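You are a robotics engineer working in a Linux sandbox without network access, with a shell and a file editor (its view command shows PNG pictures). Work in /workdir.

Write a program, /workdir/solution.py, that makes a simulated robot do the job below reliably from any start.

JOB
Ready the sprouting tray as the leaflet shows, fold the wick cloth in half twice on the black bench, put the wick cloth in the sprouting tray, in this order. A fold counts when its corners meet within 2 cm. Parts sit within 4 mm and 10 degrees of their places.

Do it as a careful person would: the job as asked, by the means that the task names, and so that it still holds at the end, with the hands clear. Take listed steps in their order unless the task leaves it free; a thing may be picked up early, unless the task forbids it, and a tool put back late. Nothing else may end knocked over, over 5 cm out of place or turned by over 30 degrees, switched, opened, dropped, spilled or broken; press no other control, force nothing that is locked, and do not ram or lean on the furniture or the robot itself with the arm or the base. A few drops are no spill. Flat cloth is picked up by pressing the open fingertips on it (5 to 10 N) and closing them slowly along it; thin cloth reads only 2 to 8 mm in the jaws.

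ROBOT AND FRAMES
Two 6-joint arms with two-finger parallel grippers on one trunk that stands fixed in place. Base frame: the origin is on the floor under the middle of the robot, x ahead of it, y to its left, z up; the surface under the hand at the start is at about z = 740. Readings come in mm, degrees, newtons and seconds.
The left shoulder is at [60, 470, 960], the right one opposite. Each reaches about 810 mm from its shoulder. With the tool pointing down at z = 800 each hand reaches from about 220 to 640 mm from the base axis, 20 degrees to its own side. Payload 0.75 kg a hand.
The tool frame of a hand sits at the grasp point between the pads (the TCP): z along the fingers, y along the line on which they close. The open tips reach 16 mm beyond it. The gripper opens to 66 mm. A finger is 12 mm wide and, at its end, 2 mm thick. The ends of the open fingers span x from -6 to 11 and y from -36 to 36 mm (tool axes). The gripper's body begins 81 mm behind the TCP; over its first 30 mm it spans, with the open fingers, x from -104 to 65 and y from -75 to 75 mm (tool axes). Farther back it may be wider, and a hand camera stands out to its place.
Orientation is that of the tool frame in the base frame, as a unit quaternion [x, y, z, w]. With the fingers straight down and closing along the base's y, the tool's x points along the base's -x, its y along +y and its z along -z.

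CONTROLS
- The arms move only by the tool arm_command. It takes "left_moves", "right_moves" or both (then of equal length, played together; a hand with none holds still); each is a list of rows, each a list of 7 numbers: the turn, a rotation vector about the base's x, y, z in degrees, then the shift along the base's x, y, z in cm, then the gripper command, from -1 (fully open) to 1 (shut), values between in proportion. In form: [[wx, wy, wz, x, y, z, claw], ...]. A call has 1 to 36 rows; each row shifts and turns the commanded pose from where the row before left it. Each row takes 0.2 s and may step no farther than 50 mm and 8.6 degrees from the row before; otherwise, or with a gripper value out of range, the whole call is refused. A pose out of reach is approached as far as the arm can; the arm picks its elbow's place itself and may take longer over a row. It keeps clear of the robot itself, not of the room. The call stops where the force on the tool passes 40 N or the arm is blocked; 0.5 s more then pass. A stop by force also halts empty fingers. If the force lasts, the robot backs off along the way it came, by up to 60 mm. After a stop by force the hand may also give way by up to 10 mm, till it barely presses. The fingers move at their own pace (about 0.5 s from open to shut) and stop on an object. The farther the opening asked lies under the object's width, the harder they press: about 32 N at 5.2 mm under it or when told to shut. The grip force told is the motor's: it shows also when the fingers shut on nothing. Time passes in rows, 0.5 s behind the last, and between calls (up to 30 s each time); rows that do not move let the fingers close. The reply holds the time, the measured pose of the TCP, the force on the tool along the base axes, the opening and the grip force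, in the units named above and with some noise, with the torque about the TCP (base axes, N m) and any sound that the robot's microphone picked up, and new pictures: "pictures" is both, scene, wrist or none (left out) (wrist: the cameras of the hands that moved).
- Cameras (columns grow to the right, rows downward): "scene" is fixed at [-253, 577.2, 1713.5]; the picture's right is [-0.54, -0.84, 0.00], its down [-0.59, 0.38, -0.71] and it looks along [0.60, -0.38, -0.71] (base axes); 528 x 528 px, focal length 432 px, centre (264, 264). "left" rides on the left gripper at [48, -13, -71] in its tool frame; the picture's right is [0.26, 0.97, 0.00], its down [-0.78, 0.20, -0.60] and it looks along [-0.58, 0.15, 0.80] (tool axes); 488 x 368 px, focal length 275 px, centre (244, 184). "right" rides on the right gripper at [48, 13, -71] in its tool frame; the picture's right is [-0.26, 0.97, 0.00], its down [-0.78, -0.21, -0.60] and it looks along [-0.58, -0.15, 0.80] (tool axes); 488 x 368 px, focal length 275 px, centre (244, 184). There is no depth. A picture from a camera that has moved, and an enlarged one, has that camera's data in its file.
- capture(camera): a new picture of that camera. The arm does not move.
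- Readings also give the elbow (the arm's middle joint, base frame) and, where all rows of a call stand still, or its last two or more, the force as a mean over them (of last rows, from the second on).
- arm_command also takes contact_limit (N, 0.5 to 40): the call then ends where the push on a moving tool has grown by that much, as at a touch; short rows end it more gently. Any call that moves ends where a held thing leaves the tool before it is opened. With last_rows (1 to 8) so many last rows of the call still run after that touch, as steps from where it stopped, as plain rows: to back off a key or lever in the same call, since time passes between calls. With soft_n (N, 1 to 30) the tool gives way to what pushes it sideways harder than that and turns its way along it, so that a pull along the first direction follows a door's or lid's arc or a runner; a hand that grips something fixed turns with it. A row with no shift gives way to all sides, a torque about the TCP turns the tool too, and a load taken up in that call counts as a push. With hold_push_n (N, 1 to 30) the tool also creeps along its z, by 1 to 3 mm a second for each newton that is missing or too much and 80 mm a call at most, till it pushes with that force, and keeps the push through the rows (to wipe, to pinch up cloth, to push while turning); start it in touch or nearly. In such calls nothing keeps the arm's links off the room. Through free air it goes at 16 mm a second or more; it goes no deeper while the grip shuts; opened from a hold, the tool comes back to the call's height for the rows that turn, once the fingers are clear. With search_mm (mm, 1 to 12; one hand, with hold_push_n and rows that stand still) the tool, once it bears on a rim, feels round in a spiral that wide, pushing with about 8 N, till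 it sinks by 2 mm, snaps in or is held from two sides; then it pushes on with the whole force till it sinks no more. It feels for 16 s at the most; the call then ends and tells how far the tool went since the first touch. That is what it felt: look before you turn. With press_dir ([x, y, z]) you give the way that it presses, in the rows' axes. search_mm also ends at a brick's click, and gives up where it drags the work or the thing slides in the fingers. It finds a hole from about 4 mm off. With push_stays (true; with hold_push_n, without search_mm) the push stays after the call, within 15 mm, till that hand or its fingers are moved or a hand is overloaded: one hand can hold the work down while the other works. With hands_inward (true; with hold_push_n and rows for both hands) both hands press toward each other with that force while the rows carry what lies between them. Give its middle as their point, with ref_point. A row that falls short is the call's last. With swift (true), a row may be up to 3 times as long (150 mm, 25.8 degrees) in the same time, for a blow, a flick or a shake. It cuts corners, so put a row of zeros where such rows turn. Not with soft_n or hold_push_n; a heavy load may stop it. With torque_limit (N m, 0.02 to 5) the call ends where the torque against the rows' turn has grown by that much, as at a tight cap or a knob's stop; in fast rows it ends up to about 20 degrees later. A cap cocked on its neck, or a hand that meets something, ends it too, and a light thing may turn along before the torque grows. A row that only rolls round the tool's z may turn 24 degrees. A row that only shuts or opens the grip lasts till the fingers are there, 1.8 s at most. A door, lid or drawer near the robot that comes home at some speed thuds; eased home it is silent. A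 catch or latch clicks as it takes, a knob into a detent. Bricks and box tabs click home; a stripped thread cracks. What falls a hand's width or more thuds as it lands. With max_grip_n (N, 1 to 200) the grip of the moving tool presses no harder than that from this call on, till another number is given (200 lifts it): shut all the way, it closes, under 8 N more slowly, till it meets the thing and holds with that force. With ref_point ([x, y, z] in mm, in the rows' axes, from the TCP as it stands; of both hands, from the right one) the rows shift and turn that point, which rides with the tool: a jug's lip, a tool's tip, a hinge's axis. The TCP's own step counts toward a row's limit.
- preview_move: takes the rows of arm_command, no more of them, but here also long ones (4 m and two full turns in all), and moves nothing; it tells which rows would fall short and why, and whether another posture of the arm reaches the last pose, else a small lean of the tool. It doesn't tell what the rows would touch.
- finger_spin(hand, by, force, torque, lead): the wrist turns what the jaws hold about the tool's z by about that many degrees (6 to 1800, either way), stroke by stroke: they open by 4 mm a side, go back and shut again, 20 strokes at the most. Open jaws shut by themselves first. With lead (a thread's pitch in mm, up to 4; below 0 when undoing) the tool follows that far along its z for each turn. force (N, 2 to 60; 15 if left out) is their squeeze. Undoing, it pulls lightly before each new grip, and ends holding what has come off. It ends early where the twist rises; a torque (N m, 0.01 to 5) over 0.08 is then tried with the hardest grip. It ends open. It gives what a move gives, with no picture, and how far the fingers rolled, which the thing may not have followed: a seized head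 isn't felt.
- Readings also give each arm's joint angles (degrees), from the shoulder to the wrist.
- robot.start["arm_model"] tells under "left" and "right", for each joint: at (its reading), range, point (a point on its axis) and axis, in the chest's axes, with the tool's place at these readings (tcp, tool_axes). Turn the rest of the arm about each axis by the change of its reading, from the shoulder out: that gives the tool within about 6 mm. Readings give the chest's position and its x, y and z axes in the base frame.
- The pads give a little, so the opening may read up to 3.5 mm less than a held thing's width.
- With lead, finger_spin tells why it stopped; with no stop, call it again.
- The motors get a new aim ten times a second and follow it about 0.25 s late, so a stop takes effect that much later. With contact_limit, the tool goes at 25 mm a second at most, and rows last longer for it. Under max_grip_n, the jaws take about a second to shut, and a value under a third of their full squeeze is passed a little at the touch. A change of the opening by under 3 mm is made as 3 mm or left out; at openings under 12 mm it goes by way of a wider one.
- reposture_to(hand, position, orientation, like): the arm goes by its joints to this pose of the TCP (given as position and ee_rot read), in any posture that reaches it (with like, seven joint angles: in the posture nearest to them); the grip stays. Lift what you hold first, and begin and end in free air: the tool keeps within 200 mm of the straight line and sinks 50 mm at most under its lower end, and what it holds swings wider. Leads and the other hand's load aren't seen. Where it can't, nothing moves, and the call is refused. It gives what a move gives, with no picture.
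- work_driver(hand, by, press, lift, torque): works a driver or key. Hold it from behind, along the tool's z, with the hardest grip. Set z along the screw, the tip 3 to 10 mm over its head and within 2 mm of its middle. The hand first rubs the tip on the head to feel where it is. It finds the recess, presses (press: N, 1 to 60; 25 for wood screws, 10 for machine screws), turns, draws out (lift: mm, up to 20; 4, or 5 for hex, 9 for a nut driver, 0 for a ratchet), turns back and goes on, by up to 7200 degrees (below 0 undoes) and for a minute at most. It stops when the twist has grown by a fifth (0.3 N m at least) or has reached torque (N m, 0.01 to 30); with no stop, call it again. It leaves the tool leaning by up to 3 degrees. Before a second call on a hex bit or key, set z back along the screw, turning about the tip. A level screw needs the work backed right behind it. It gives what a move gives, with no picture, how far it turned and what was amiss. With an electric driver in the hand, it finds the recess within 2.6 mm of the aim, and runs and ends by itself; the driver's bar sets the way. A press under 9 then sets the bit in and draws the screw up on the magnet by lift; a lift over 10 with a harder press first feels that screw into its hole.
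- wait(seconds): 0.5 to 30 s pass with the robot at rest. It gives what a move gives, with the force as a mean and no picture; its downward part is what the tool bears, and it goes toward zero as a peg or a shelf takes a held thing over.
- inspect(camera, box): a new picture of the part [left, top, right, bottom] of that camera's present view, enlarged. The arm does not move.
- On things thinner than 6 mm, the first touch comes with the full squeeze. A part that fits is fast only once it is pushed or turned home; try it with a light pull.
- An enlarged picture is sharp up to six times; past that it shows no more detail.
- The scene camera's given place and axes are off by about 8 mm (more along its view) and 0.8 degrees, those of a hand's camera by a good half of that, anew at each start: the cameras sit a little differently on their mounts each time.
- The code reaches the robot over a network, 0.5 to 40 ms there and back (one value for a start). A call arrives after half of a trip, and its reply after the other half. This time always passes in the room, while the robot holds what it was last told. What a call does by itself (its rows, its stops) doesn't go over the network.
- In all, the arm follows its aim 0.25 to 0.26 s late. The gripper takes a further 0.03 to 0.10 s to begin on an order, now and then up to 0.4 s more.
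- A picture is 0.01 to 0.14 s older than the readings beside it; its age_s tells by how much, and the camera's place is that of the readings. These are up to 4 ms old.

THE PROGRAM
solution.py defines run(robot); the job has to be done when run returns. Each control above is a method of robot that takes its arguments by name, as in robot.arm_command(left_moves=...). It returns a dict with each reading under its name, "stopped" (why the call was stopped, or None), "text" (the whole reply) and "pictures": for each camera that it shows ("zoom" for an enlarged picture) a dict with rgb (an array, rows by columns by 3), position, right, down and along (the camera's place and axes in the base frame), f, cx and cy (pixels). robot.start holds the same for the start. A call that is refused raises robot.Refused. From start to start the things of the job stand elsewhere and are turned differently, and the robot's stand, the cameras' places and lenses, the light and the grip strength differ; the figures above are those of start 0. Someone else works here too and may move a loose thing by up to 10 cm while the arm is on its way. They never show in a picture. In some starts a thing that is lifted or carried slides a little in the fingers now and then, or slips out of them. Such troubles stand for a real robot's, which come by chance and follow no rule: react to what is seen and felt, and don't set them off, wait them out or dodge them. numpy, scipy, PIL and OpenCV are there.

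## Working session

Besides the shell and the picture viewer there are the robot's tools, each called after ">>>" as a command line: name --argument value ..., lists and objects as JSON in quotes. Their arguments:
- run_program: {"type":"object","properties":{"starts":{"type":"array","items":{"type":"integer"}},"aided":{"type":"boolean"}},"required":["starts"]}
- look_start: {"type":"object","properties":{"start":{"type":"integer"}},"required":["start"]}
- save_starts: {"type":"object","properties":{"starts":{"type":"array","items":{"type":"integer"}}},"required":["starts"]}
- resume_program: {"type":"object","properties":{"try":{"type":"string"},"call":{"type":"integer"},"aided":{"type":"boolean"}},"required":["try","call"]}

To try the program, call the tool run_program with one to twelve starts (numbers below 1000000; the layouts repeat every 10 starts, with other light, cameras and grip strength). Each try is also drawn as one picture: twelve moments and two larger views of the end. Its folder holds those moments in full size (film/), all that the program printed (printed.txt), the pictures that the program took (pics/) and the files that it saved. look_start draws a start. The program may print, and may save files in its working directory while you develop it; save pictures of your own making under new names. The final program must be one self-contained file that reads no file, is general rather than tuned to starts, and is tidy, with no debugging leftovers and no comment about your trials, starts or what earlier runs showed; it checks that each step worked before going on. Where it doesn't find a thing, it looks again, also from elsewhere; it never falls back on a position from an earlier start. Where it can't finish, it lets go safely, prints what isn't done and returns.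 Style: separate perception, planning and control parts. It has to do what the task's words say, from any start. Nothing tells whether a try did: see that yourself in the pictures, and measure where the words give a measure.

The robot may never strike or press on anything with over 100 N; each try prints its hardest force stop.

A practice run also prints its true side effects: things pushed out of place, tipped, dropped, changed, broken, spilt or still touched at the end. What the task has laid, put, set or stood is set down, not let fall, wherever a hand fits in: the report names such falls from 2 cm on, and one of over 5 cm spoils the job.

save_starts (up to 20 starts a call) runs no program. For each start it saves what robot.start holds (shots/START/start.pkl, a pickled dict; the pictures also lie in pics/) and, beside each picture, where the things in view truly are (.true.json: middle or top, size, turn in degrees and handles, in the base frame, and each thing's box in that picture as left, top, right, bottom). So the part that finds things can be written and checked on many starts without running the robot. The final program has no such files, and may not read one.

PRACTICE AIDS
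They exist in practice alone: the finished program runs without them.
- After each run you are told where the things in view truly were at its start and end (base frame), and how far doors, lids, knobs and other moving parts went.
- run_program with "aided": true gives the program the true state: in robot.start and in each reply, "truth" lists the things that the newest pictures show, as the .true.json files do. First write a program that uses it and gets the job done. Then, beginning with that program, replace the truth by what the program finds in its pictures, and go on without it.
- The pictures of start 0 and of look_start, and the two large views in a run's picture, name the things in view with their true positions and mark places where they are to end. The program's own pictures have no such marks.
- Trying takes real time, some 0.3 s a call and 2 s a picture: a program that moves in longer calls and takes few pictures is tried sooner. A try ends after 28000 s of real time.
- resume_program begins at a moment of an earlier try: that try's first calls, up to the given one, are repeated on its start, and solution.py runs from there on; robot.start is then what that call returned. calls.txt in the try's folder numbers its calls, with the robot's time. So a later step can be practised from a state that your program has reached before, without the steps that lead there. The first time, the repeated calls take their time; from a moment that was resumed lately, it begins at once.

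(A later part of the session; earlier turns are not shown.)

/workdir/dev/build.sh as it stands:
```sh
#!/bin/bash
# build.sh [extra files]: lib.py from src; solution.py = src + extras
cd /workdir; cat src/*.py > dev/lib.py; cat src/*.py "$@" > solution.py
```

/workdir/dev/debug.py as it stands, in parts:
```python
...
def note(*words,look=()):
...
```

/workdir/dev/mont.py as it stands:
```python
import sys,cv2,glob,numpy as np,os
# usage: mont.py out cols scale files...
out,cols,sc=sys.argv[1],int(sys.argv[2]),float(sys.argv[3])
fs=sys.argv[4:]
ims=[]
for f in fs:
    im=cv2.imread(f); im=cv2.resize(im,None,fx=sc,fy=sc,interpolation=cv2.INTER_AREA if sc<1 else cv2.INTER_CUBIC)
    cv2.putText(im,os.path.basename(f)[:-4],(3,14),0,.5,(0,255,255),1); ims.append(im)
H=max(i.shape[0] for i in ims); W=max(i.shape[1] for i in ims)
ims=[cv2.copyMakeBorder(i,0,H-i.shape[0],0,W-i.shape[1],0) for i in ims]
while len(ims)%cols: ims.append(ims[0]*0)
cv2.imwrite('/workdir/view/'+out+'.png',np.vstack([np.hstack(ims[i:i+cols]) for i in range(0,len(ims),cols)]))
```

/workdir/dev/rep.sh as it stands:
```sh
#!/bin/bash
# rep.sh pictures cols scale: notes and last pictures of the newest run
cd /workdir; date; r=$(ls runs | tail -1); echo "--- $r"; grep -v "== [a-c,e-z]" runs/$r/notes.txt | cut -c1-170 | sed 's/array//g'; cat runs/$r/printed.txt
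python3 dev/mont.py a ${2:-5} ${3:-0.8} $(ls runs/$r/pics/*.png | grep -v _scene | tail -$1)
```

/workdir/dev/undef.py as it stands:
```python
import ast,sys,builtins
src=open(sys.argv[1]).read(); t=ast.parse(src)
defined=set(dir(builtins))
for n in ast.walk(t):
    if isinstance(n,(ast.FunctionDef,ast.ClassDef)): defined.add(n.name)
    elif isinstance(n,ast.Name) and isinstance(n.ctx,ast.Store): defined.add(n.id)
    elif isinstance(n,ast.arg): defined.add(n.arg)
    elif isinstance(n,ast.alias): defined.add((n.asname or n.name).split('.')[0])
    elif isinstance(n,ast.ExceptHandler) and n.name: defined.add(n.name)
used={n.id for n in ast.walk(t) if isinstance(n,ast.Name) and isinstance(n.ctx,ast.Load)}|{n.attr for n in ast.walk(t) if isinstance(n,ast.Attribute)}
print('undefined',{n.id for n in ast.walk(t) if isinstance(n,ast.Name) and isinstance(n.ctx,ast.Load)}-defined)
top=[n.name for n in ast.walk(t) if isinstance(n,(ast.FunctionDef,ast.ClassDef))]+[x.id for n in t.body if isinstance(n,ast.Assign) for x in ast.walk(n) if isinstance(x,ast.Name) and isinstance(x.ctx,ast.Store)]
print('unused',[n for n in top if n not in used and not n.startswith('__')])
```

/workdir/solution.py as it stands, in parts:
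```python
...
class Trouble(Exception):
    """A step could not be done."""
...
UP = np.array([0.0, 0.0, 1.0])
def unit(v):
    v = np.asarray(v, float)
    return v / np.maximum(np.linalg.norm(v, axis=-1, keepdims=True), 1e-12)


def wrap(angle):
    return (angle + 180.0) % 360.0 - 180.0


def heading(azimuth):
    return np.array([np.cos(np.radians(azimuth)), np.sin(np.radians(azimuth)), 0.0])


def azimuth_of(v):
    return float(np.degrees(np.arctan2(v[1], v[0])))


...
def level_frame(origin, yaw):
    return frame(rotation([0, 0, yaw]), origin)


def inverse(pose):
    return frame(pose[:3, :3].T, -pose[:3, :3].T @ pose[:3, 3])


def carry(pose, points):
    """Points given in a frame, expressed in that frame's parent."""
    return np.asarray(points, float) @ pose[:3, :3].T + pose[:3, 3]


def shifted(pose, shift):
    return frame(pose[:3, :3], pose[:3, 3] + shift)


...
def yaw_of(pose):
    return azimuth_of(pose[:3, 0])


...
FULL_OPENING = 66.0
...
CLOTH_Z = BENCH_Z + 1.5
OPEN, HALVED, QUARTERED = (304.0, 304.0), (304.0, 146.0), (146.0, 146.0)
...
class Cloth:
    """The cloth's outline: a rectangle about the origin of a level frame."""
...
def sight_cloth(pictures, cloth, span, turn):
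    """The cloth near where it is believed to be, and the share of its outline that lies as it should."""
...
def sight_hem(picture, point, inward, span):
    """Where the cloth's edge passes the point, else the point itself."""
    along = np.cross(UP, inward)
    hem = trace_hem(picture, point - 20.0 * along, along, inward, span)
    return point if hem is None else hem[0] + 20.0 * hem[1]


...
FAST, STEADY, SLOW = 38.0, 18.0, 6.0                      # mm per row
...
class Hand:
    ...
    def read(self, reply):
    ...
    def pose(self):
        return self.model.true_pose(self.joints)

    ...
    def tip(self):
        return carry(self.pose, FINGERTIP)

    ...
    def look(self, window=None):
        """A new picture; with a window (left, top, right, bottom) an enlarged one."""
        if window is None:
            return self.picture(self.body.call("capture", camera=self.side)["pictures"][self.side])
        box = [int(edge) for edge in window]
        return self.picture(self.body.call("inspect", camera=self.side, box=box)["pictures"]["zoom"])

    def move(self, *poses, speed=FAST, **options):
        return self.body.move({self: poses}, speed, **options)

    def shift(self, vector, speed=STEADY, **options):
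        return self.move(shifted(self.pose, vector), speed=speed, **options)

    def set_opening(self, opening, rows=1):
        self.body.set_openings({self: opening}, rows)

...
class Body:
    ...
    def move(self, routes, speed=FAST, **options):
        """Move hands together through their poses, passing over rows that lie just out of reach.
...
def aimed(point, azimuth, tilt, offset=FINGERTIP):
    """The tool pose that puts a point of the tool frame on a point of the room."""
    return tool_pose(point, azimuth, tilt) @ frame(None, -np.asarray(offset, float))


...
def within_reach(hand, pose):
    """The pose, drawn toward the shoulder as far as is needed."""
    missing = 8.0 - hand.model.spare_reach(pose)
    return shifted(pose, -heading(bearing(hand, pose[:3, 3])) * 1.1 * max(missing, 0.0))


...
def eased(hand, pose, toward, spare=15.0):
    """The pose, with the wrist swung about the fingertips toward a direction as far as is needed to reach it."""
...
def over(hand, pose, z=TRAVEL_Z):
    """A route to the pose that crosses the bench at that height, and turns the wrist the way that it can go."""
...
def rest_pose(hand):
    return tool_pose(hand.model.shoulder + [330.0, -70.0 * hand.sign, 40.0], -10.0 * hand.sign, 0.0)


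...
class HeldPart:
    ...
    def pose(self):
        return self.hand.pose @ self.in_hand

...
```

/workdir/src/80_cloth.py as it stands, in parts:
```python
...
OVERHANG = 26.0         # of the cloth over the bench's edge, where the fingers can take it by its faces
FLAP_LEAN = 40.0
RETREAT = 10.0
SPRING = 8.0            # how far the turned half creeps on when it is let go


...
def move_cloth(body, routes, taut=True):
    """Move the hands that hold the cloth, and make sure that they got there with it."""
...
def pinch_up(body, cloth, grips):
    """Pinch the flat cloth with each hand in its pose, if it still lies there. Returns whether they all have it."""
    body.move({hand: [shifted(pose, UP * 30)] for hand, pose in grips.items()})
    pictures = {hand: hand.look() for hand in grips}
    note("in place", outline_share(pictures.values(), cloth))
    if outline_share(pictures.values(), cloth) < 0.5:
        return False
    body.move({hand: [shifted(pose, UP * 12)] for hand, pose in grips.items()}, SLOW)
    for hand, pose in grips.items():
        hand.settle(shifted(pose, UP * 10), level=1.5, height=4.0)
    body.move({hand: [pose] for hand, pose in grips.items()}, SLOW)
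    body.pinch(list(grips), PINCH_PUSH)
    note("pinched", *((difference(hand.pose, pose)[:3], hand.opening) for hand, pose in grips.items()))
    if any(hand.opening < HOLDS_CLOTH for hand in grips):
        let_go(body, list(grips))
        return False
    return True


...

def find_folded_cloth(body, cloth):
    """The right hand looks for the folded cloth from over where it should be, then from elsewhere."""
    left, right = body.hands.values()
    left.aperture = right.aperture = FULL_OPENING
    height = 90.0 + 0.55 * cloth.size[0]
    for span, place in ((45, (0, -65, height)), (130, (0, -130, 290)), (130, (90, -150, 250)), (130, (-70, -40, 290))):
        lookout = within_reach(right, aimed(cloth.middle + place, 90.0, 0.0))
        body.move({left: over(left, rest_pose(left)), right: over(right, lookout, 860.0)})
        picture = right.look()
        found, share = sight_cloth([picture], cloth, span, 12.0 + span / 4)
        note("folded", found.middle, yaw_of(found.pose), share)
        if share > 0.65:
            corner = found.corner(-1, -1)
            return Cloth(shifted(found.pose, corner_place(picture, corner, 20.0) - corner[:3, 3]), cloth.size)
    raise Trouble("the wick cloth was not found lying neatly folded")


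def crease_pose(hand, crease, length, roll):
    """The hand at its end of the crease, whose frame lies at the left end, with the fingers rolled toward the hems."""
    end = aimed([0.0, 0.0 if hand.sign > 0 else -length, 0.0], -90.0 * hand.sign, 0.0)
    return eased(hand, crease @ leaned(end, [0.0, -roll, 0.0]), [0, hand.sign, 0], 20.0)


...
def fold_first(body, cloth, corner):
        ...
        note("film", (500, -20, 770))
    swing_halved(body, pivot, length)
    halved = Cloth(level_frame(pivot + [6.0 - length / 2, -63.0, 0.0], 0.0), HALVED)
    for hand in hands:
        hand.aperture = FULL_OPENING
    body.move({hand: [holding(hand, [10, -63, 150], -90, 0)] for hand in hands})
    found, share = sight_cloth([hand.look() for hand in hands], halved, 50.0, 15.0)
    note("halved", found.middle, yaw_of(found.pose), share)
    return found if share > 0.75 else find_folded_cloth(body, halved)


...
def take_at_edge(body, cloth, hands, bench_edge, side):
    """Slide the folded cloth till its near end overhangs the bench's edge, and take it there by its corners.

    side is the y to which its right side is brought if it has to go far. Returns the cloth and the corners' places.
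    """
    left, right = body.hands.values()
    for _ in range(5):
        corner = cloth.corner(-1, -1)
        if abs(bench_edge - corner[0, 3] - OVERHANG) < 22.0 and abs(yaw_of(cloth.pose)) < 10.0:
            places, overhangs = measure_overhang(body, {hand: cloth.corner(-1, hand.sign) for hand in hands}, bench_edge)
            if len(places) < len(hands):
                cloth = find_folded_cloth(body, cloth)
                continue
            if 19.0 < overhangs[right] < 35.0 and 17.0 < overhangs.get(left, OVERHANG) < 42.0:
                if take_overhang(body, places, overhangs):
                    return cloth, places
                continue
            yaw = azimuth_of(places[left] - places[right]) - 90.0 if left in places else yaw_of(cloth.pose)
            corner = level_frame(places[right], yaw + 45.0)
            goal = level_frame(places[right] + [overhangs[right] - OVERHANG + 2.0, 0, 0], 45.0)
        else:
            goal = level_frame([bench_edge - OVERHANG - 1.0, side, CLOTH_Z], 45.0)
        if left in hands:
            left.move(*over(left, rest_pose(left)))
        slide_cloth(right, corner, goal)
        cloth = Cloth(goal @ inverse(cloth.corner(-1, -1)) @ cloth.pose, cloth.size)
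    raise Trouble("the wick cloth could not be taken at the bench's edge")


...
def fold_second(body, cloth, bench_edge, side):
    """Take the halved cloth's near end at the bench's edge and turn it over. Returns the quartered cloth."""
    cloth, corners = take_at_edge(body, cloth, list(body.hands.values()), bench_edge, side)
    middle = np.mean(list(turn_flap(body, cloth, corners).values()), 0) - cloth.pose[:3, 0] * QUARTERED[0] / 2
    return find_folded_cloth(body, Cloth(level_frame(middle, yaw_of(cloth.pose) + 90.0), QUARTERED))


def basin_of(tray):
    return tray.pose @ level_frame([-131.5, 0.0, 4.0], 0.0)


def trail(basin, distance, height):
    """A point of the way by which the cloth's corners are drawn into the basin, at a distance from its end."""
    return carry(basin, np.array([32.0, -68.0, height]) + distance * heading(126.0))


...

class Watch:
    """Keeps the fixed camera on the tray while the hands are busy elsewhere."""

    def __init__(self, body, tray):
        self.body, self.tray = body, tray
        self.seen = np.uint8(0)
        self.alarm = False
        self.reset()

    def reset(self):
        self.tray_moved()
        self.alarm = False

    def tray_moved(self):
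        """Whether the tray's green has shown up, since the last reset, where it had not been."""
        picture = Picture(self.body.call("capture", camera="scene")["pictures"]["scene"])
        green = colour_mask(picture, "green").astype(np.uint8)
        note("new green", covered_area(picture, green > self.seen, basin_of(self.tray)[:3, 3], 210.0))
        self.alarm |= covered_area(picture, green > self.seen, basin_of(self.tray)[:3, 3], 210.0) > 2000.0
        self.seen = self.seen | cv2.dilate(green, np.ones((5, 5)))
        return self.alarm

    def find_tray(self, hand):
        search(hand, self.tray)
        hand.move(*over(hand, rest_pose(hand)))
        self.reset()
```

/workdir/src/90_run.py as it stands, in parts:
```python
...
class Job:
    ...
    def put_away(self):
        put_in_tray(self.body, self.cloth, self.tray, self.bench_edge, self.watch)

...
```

```bash
cd /workdir && dev/rep.sh 12 4 0.9 | grep -v "would fall"
```

```text
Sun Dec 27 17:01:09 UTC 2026
--- 080_start17
[50 0s]    TRUE [[546,-20,741],[245,-18,732],[242,-18,731],[541,-16,742]] top 756 open 0.52 spread 304
[50 0s] new green 56144.00
[51 0s]   lean 42.00 3.00
[54 0s]   lean 42.00 -3.00
[57 109s]    TRUE [[546,-20,741],[245,-18,733],[242,-18,732],[541,-16,742]] top 756 open 0.52 spread 304
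[58 109s] at [-4.5  1.2 -1.6] [-11.7  -0.8  -2.1]
[60 110s]    TRUE [[546,-20,741],[244,-15,743],[238,-13,743],[540,-17,742]] top 756 open 0.52 spread 308
[61 110s] half [-4.2 10.  -0.3] [-12.3 -11.1  -3.7]
[63 112s]    TRUE [[546,-20,741],[245,-10,751],[239,-9,750],[540,-17,742]] top 758 open 0.52 spread 307
[64 112s] in [1.  8.3 1.5] [-6.5 -3.4  0.2]
[66 118s]    TRUE [[536,-21,741],[245,-4,756],[239,-2,756],[530,-18,742]] top 762 open 0.49 spread 298
[67 118s] closed (([261.6, 113.2, 747. ]), 2.2) (([245.6,  11.7, 744.3]), 1.8)
[69 129s] moved [-5.2 -0.1 -9.3  1.6  1.  -0.5] [-4.8  3.8 -5.1 -2.1  1.1  1.2]
[70 129s]    TRUE [[535,-21,741],[472,1,846],[477,3,847],[529,-18,742]] top 847 open 0.28 spread 67
[71 129s]    TRUE [[535,-21,741],[472,1,847],[477,3,847],[529,-18,742]] top 847 open 0.28 spread 67
[71 129s]   far corner [543.7 129.  741.5] [534.5 130.  741.5]
[71 129s]   far corner [538.3 -13.6 741.5] [532.1 -16.1 741.5]
[72 131s] moved [-2.1 -2.4 -2.4  0.   0.   0.1] [-1.5 -1.6 -2.1 -0.4 -0.2 -0.5]
[73 131s]    TRUE [[538,-21,741],[513,-9,800],[517,-7,801],[532,-18,742]] top 801 open 0.26 spread 28
[74 131s]    TRUE [[538,-21,741],[513,-9,800],[517,-7,800],[532,-18,742]] top 800 open 0.26 spread 28
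[74 131s]   far corner [534.5 130.  741.5] None
[74 131s]   corner [534.5 130.  741.5] [525.6 142.2 741.5]
[74 131s]   far corner [532.1 -16.1 741.5] [536.2 -16.2 741.5]
[75 133s] moved [ 2.1 -0.2  3.6  0.1 -0.3  0.6] [ 1.2  1.6  1.8 -0.1  0.2 -0.6]
[76 133s]    TRUE [[538,-21,741],[527,-6,771],[531,-5,770],[532,-18,742]] top 778 open 0.26 spread 19
[77 133s]    TRUE [[538,-21,741],[527,-6,770],[531,-5,770],[532,-18,742]] top 778 open 0.26 spread 19
[77 133s] landed (([502. , 101.5, 759.6]), ([499.7, 101.7, 756. ])) (([522.1,   8.7, 757.8]), ([520.8,   7.1, 756. ]))
[79 139s]    TRUE [[538,-21,741],[527,-9,764],[536,-7,764],[532,-18,742]] top 776 open 0.26 spread 16
[80 139s] opened [501.6 101.7 758.9] [522.5   8.6 757.4]
[82 142s]    TRUE [[538,-21,741],[528,-11,758],[541,-8,753],[533,-18,742]] top 773 open 0.27 spread 14
[83 142s] backed [499.9 129.9 780.4] [525.4 -23.6 775.4]
[87 153s] folded [460.7  63.1 741.5] 91.67 0.73
[87 153s]   corner [535.8  -7.8 741.5] [539.6 -11.6 741.5]
[88 153s] new green 6336.00
[89 153s] == done flap 
[90 153s] new green 0.00
[93 160s] pressed [-0.3 -1.   4.6 -0.9 -2.1  1.7] [ 5.   5.5 13. ]
[95 172s] slid [-1.  -6.   2.2 -2.8  0.5  0.7] [-1.3 -3.1 -1.8]
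[99 178s]    TRUE [[254,-151,741],[261,-142,746],[267,-166,741],[258,-145,742]] top 772 open 0.27 spread 25
[99 178s]   overhang right [ 269.  -162.7  741.5] 266.50 [ 284.5 -160.3  741.5] -2.49
[102 184s] pressed [ 0.5  3.1 -1.7  0.  -0.2  0. ] [ 0.4 -1.3  8.7]
[103 185s] slid [ 1.9 -4.1 -1.3 -0.1  0.2 -0.7] [6.1 5.  2.1]
[107 191s]    TRUE [[231,-154,724],[235,-144,734],[242,-167,730],[233,-148,730]] top 772 open 0.27 spread 24
[107 191s]   overhang right [ 234.5 -171.2  741.5] 266.00 [ 284.  -161.5  741.5] 31.51
[110 191s]   lean 42.00 -3.00
[113 196s]    TRUE [[231,-154,724],[235,-144,735],[242,-167,730],[233,-148,730]] top 772 open 0.27 spread 24
[113 196s] at [-7.7 -3.9 -2. ]
[115 198s]    TRUE [[232,-157,725],[236,-148,740],[242,-165,742],[235,-153,729]] top 771 open 0.27 spread 18
[115 198s] half [ -7.6 -13.3  -0.2]
[117 199s]    TRUE [[238,-152,723],[238,-144,740],[247,-158,742],[240,-150,724]] top 771 open 0.26 spread 17
[117 199s] in [-1.9 -6.4  0.2]
[119 200s]    TRUE [[237,-143,727],[236,-145,738],[254,-156,748],[249,-138,728]] top 769 open 0.23 spread 21
[119 200s] closed (([ 244.8, -141.6,  738. ]), 2.2)
[120 206s] moved [ 1.5  1.  -1.9  0.4  2.3 -0.3]
[121 206s]    TRUE [[408,-260,809],[401,-259,816],[418,-246,829],[403,-244,807]] top 839 open 0.19 spread 21
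[121 206s] new green 0.00
[122 211s] moved [-1.   3.8 -0.1  1.1  0.4  0.6]
[123 211s]    TRUE [[589,-447,744],[581,-460,755],[583,-441,773],[580,-443,747]] top 785 open 0.22 spread 19
[123 211s] drawn [ 582.5 -445.9  756.8]
[125 213s]    TRUE [[595,-446,745],[582,-463,765],[590,-440,772],[587,-448,745]] top 784 open 0.23 spread 24
[125 213s] opened [ 582.1 -445.9  757. ]
[127 214s]    TRUE [[603,-441,745],[584,-465,764],[594,-441,779],[586,-449,745]] top 782 open 0.23 spread 31
[127 214s] risen [ 586.2 -446.7  763.7]
[129 216s]    TRUE [[606,-438,745],[588,-468,754],[610,-451,762],[583,-448,745]] top 772 open 0.24 spread 35
[131 218s] folded [ 542.1 -372.4  741.5] 78.99 0.79
[131 218s]   corner [ 599.8 -458.   741.5] [ 592.8 -459.8  741.5]
[131 218s] laid [-8.8 12.1] 73.30
[132 218s] new green 0.00
[133 218s] == done put 
```

```bash
cd /workdir && python3 dev/mont.py a 4 0.95 $(ls runs/080_start17/pics/*.png | grep -v _scene | tail -16)
```

```text
(no output)
```

View /workdir/view/a.png

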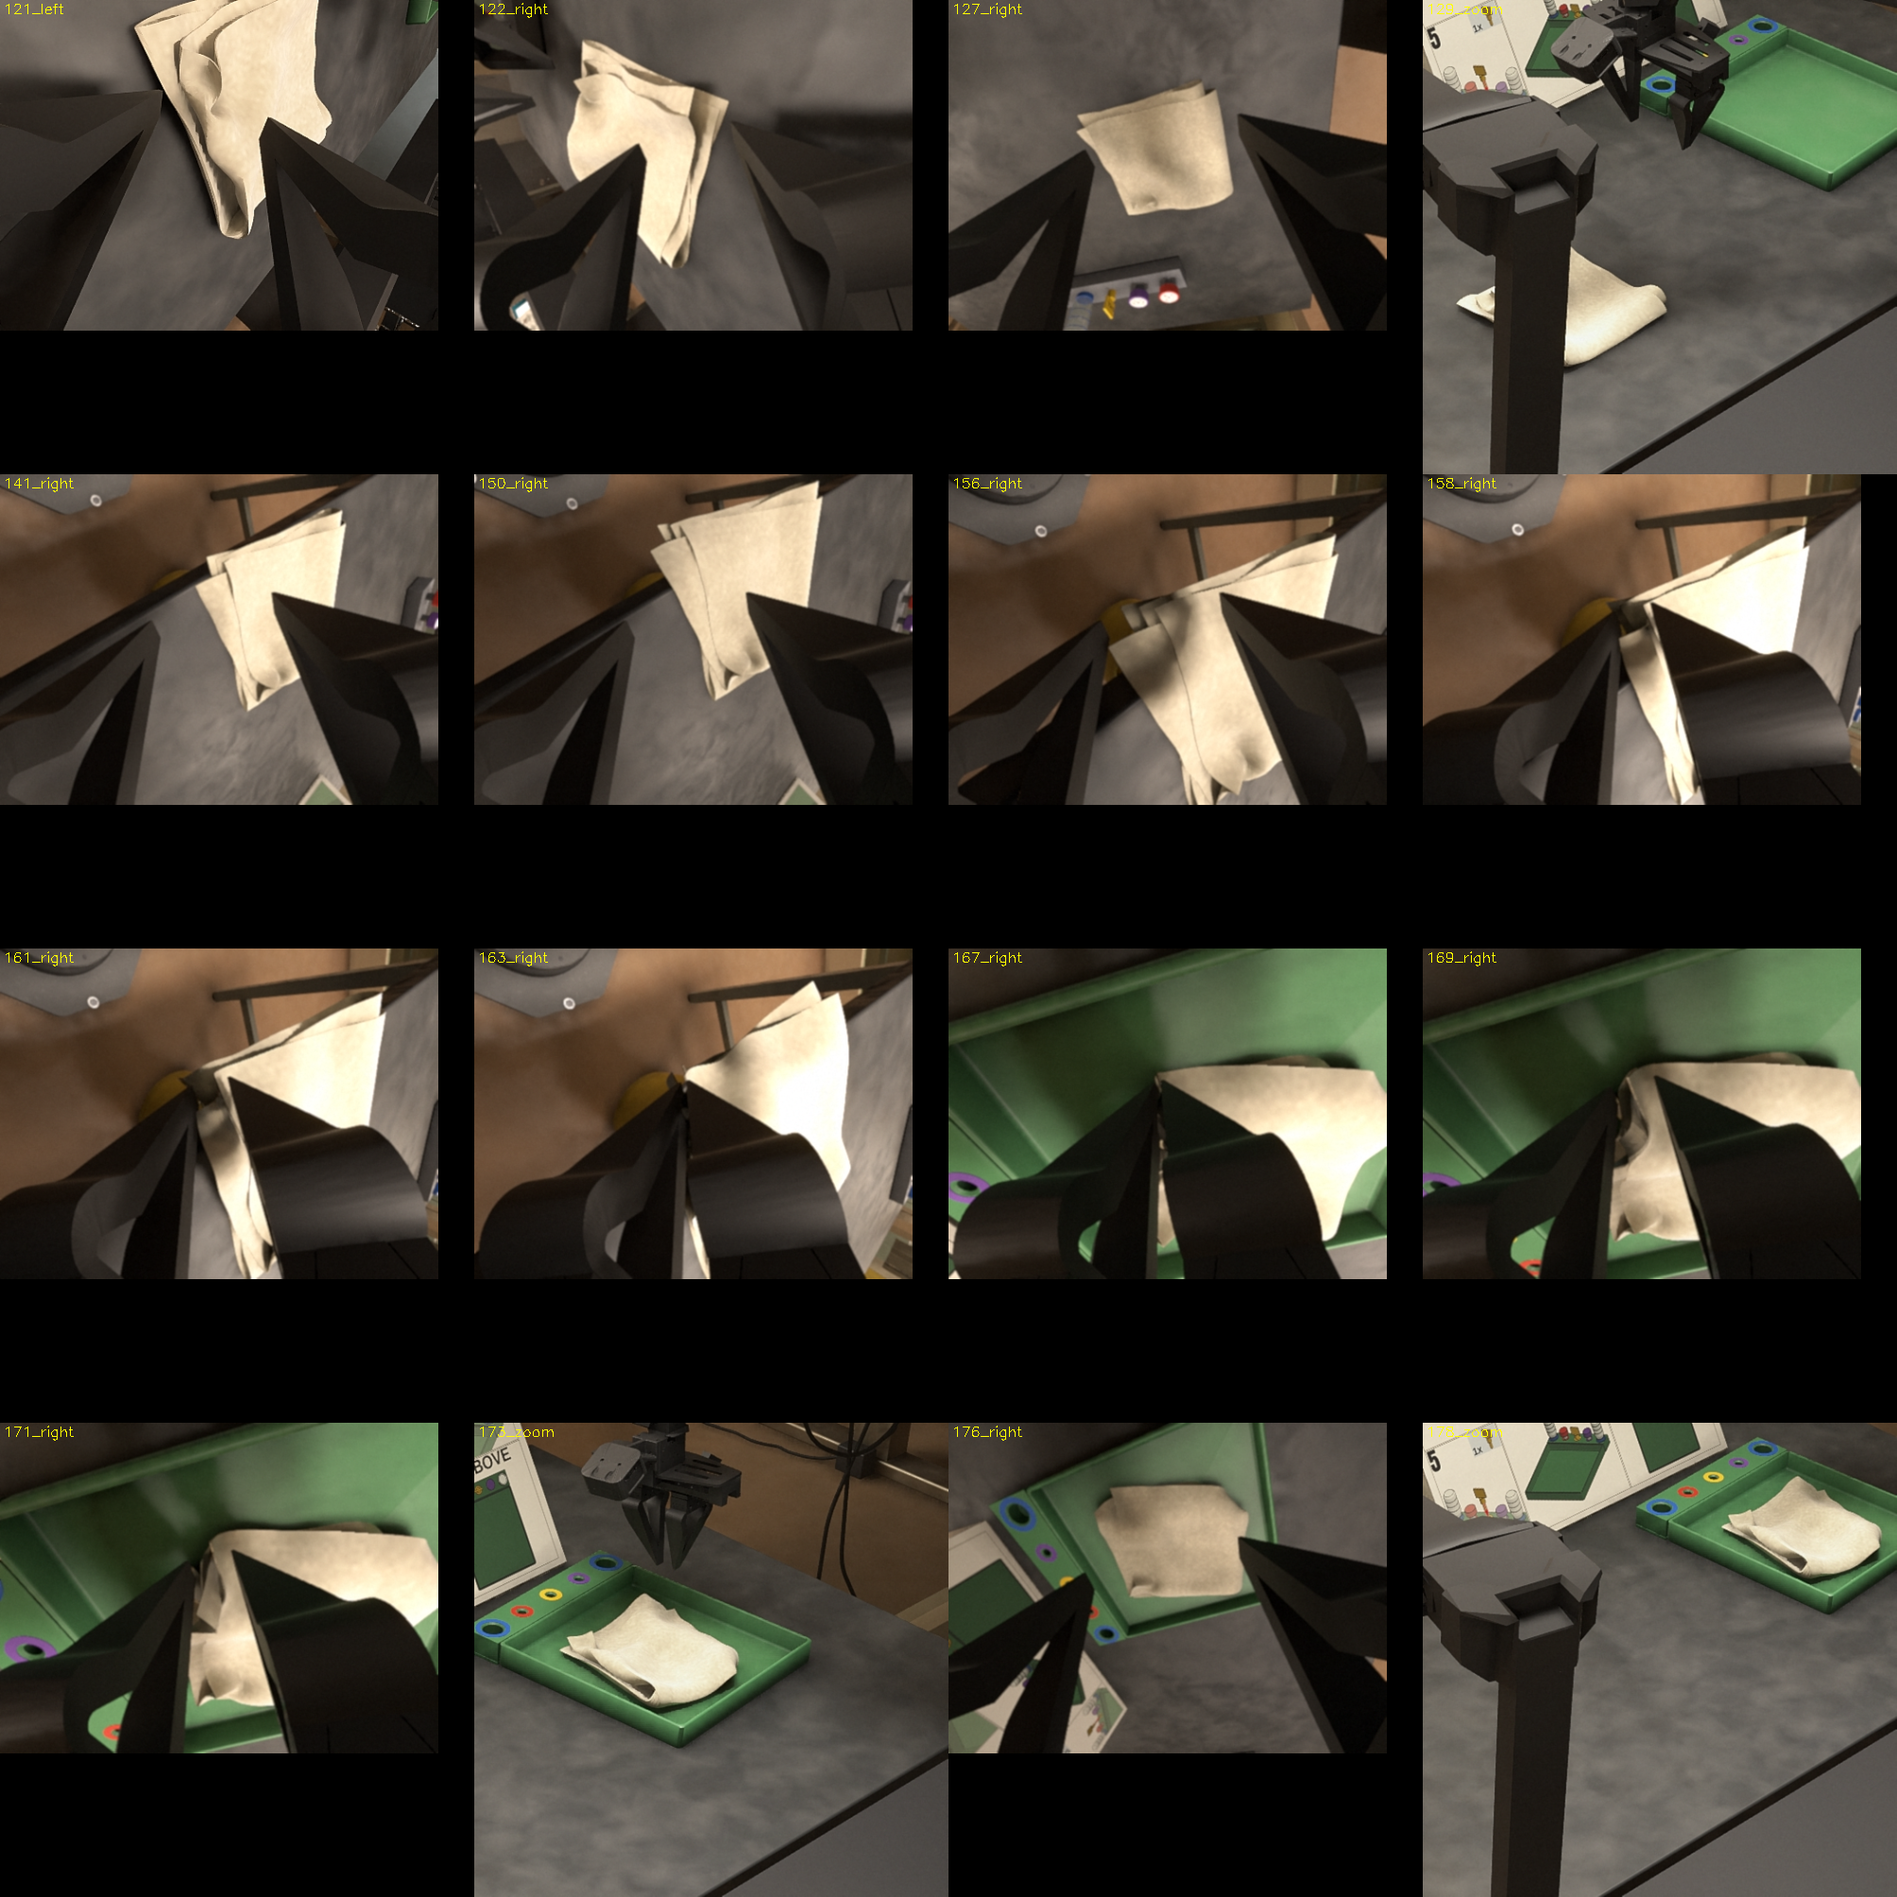

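```bash
cd /workdir && cp src/80_cloth.py dev/old_80_cloth_v5.py && tail -5 runs/073_start17/calls.txt && python3 - <<'E'
p='src/80_cloth.py'; s=open(p).read()
a=s.index('def find_folded_cloth('); b=s.index('def crease_pose(')
s=s[:a]+'''def find_folded_cloth(body, cloth):
    """The right hand looks for the folded cloth from over where it should be, then from elsewhere.

    Returns the cloth and the picture that shows it.
    """
    left, right = body.hands.values()
    left.aperture = right.aperture = FULL_OPENING
    height = 90.0 + 0.55 * cloth.size[0]
    for span, azimuth, back, up in ((45, 10, 70, height), (130, 45, 130, 290), (130, 90, 150, 260), (130, 0, 60, 290)):
        lookout = within_reach(right, aimed(cloth.middle - back * heading(azimuth) + up * UP, azimuth, 0.0))
        body.move({left: over(left, rest_pose(left)), right: over(right, lookout, 860.0)})
        picture = right.look()
        found, share = sight_cloth([picture], cloth, span, 12.0 + span / 4)
        note("folded", found.middle, yaw_of(found.pose), share)
        if share > 0.65:
            return found, picture
    raise Trouble("the wick cloth was not found lying neatly folded")


'''+s[b:]
s=s.replace("else find_folded_cloth(body, halved)","else find_folded_cloth(body, halved)[0]").replace("cloth = find_folded_cloth(body, cloth)\n","cloth, _ = find_folded_cloth(body, cloth)\n")
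s=s.replace("    return find_folded_cloth(body, Cloth(level_frame(middle, yaw_of(cloth.pose) + 90.0), QUARTERED))","    return Cloth(level_frame(middle, yaw_of(cloth.pose)), QUARTERED)")
a=s.index('def trail('); b=s.index('class Watch')
s=s[:a]+'''def fold_grip(hand, cloth, picture):
    """The pose in which a hand pinches the quartered cloth's fold: one fingertip beside it, the other on the layers."""
    along = cloth.pose[:3, 0]
    fold = sight_hem(picture, carry(cloth.pose, [-QUARTERED[0] / 2, -8.0, 0.0]), along, 16.0)
    note("  fold", fold)
    return aimed(fold + FOLD_PINCH * along + 3.0 * UP, yaw_of(cloth.pose) - 90.0, 0.0)


def draw_into_basin(hand, basin, tray_moved):
    """Draw the cloth by its fold over the left rim into the basin, but not into a tray that has been moved."""
    start, turn = carry(inverse(basin), hand.tip), yaw_of(inverse(basin) @ hand.pose) + 180.0

    def drawing(x, y, height, azimuth=0.0):
        return eased(hand, basin @ aimed([x, y, height], azimuth, 0.0), [-1, 0, 0])

    if start[1] > 230.0:
        gate = np.array([-6.0, 165.0])
        bend = azimuth_of(gate - start[:2]) + 90.0
        move_cloth(hand.body, {hand: [drawing(*start[:2], 14, wrap(turn)),
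                                      drawing(*(0.55 * start[:2] + 0.45 * gate), 24, 0.5 * bend),
                                      drawing(*gate, 58, 0.5 * bend)]}, taut=False)
        note("gate", hand.tip, look=[hand]); note("film", hand.tip)
    if tray_moved():
        hand.shift([0.0, 30.0, CLOTH_Z + 6.0 - hand.tip[2]])
        return
    route = [drawing(-6.0, y, height) for y, height in ((130, 60), (80, 58), (20, 32), (-20, 12)) if y < start[1] - 10]
    move_cloth(hand.body, {hand: [shifted(hand.pose, UP * 5), *route, drawing(-6.0, -38.0, 7.0)]}, taut=False)


def put_in_tray(body, cloth, tray, watch):
    """Pinch the quartered cloth by its fold, lay it in the tray's basin and see that it lies there."""
    hand = body.hands["right"]
    for _ in range(5):
        cloth, picture = find_folded_cloth(body, cloth)
        if watch.tray_moved():
            watch.find_tray(hand)
            continue
        miss = carry(inverse(basin_of(tray)), cloth.middle)[:2]
        note("laid", miss, yaw_of(cloth.pose) - yaw_of(basin_of(tray)))
        if np.abs(miss).max() < 40.0:
            return
        hand.aperture = FOLD_OPENING
        if pinch_up(body, cloth, {hand: fold_grip(hand, cloth, picture)}):
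            note("held", hand.tip, look=[hand]); note("film", hand.tip)
            try:
                draw_into_basin(hand, basin_of(tray), watch.tray_moved)
            except Dropped:
                pass
            note("drawn", hand.tip, look=[hand]); note("film", hand.tip)
            trailing = unit(hand.pose[:3, 1] * [1, 1, 0])
            cloth = Cloth(level_frame(np.r_[hand.tip[:2], CLOTH_Z] + 35.0 * trailing, azimuth_of(trailing)), QUARTERED)
            hand.set_opening(FOLD_OPENING, 3)
            note("opened", hand.tip, look=[hand])
            hand.shift(UP * 70.0, 2 * SLOW)
    raise Trouble("the wick cloth does not lie within the tray")


'''+s[b:]
s=s.replace("FLAP_LEAN = 40.0\n","FLAP_LEAN = 40.0\nFOLD_OPENING = 50.0\nFOLD_PINCH = 18.0\n")
s=s.replace("    body.move({hand: [shifted(pose, UP * 30)] for hand, pose in grips.items()})","    body.move({hand: [shifted(pose, UP * 40)] for hand, pose in grips.items()})")
open(p,'w').write(s)
p='src/90_run.py'; s=open(p).read()
s=s.replace("self.tray, self.bench_edge, self.watch)","self.tray, self.watch)")
open(p,'w').write(s)
E
cat > dev/cfg.py <<'E'
RESUME=('071_start17','first'); PLAN=['prep','put']; FILM=True; ADHOC=True
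def prep(job):
    job.cloth=Cloth(level_frame([468,57,CLOTH_Z],0.0),QUARTERED)
    job.body.move({hand: [shifted(hand.pose, [-55, hand.sign * 70, 60])] for hand in job.body.hands.values()})
    job.watch.seen=np.uint8(1)
    job.watch.tray_moved=lambda: False
E
dev/build.sh dev/debug.py dev/cfg.py; python3 dev/undef.py solution.py
```

```text
93 131.9 s capture
94 131.9 s capture
95 133.3 s arm_command
96 133.3 s inspect
97 133.4 s inspect
undefined {'Q0', 'QUEUE'}
unused ['run', 'truth', 'run', 'queued', 'prep', 'ADHOC']
```

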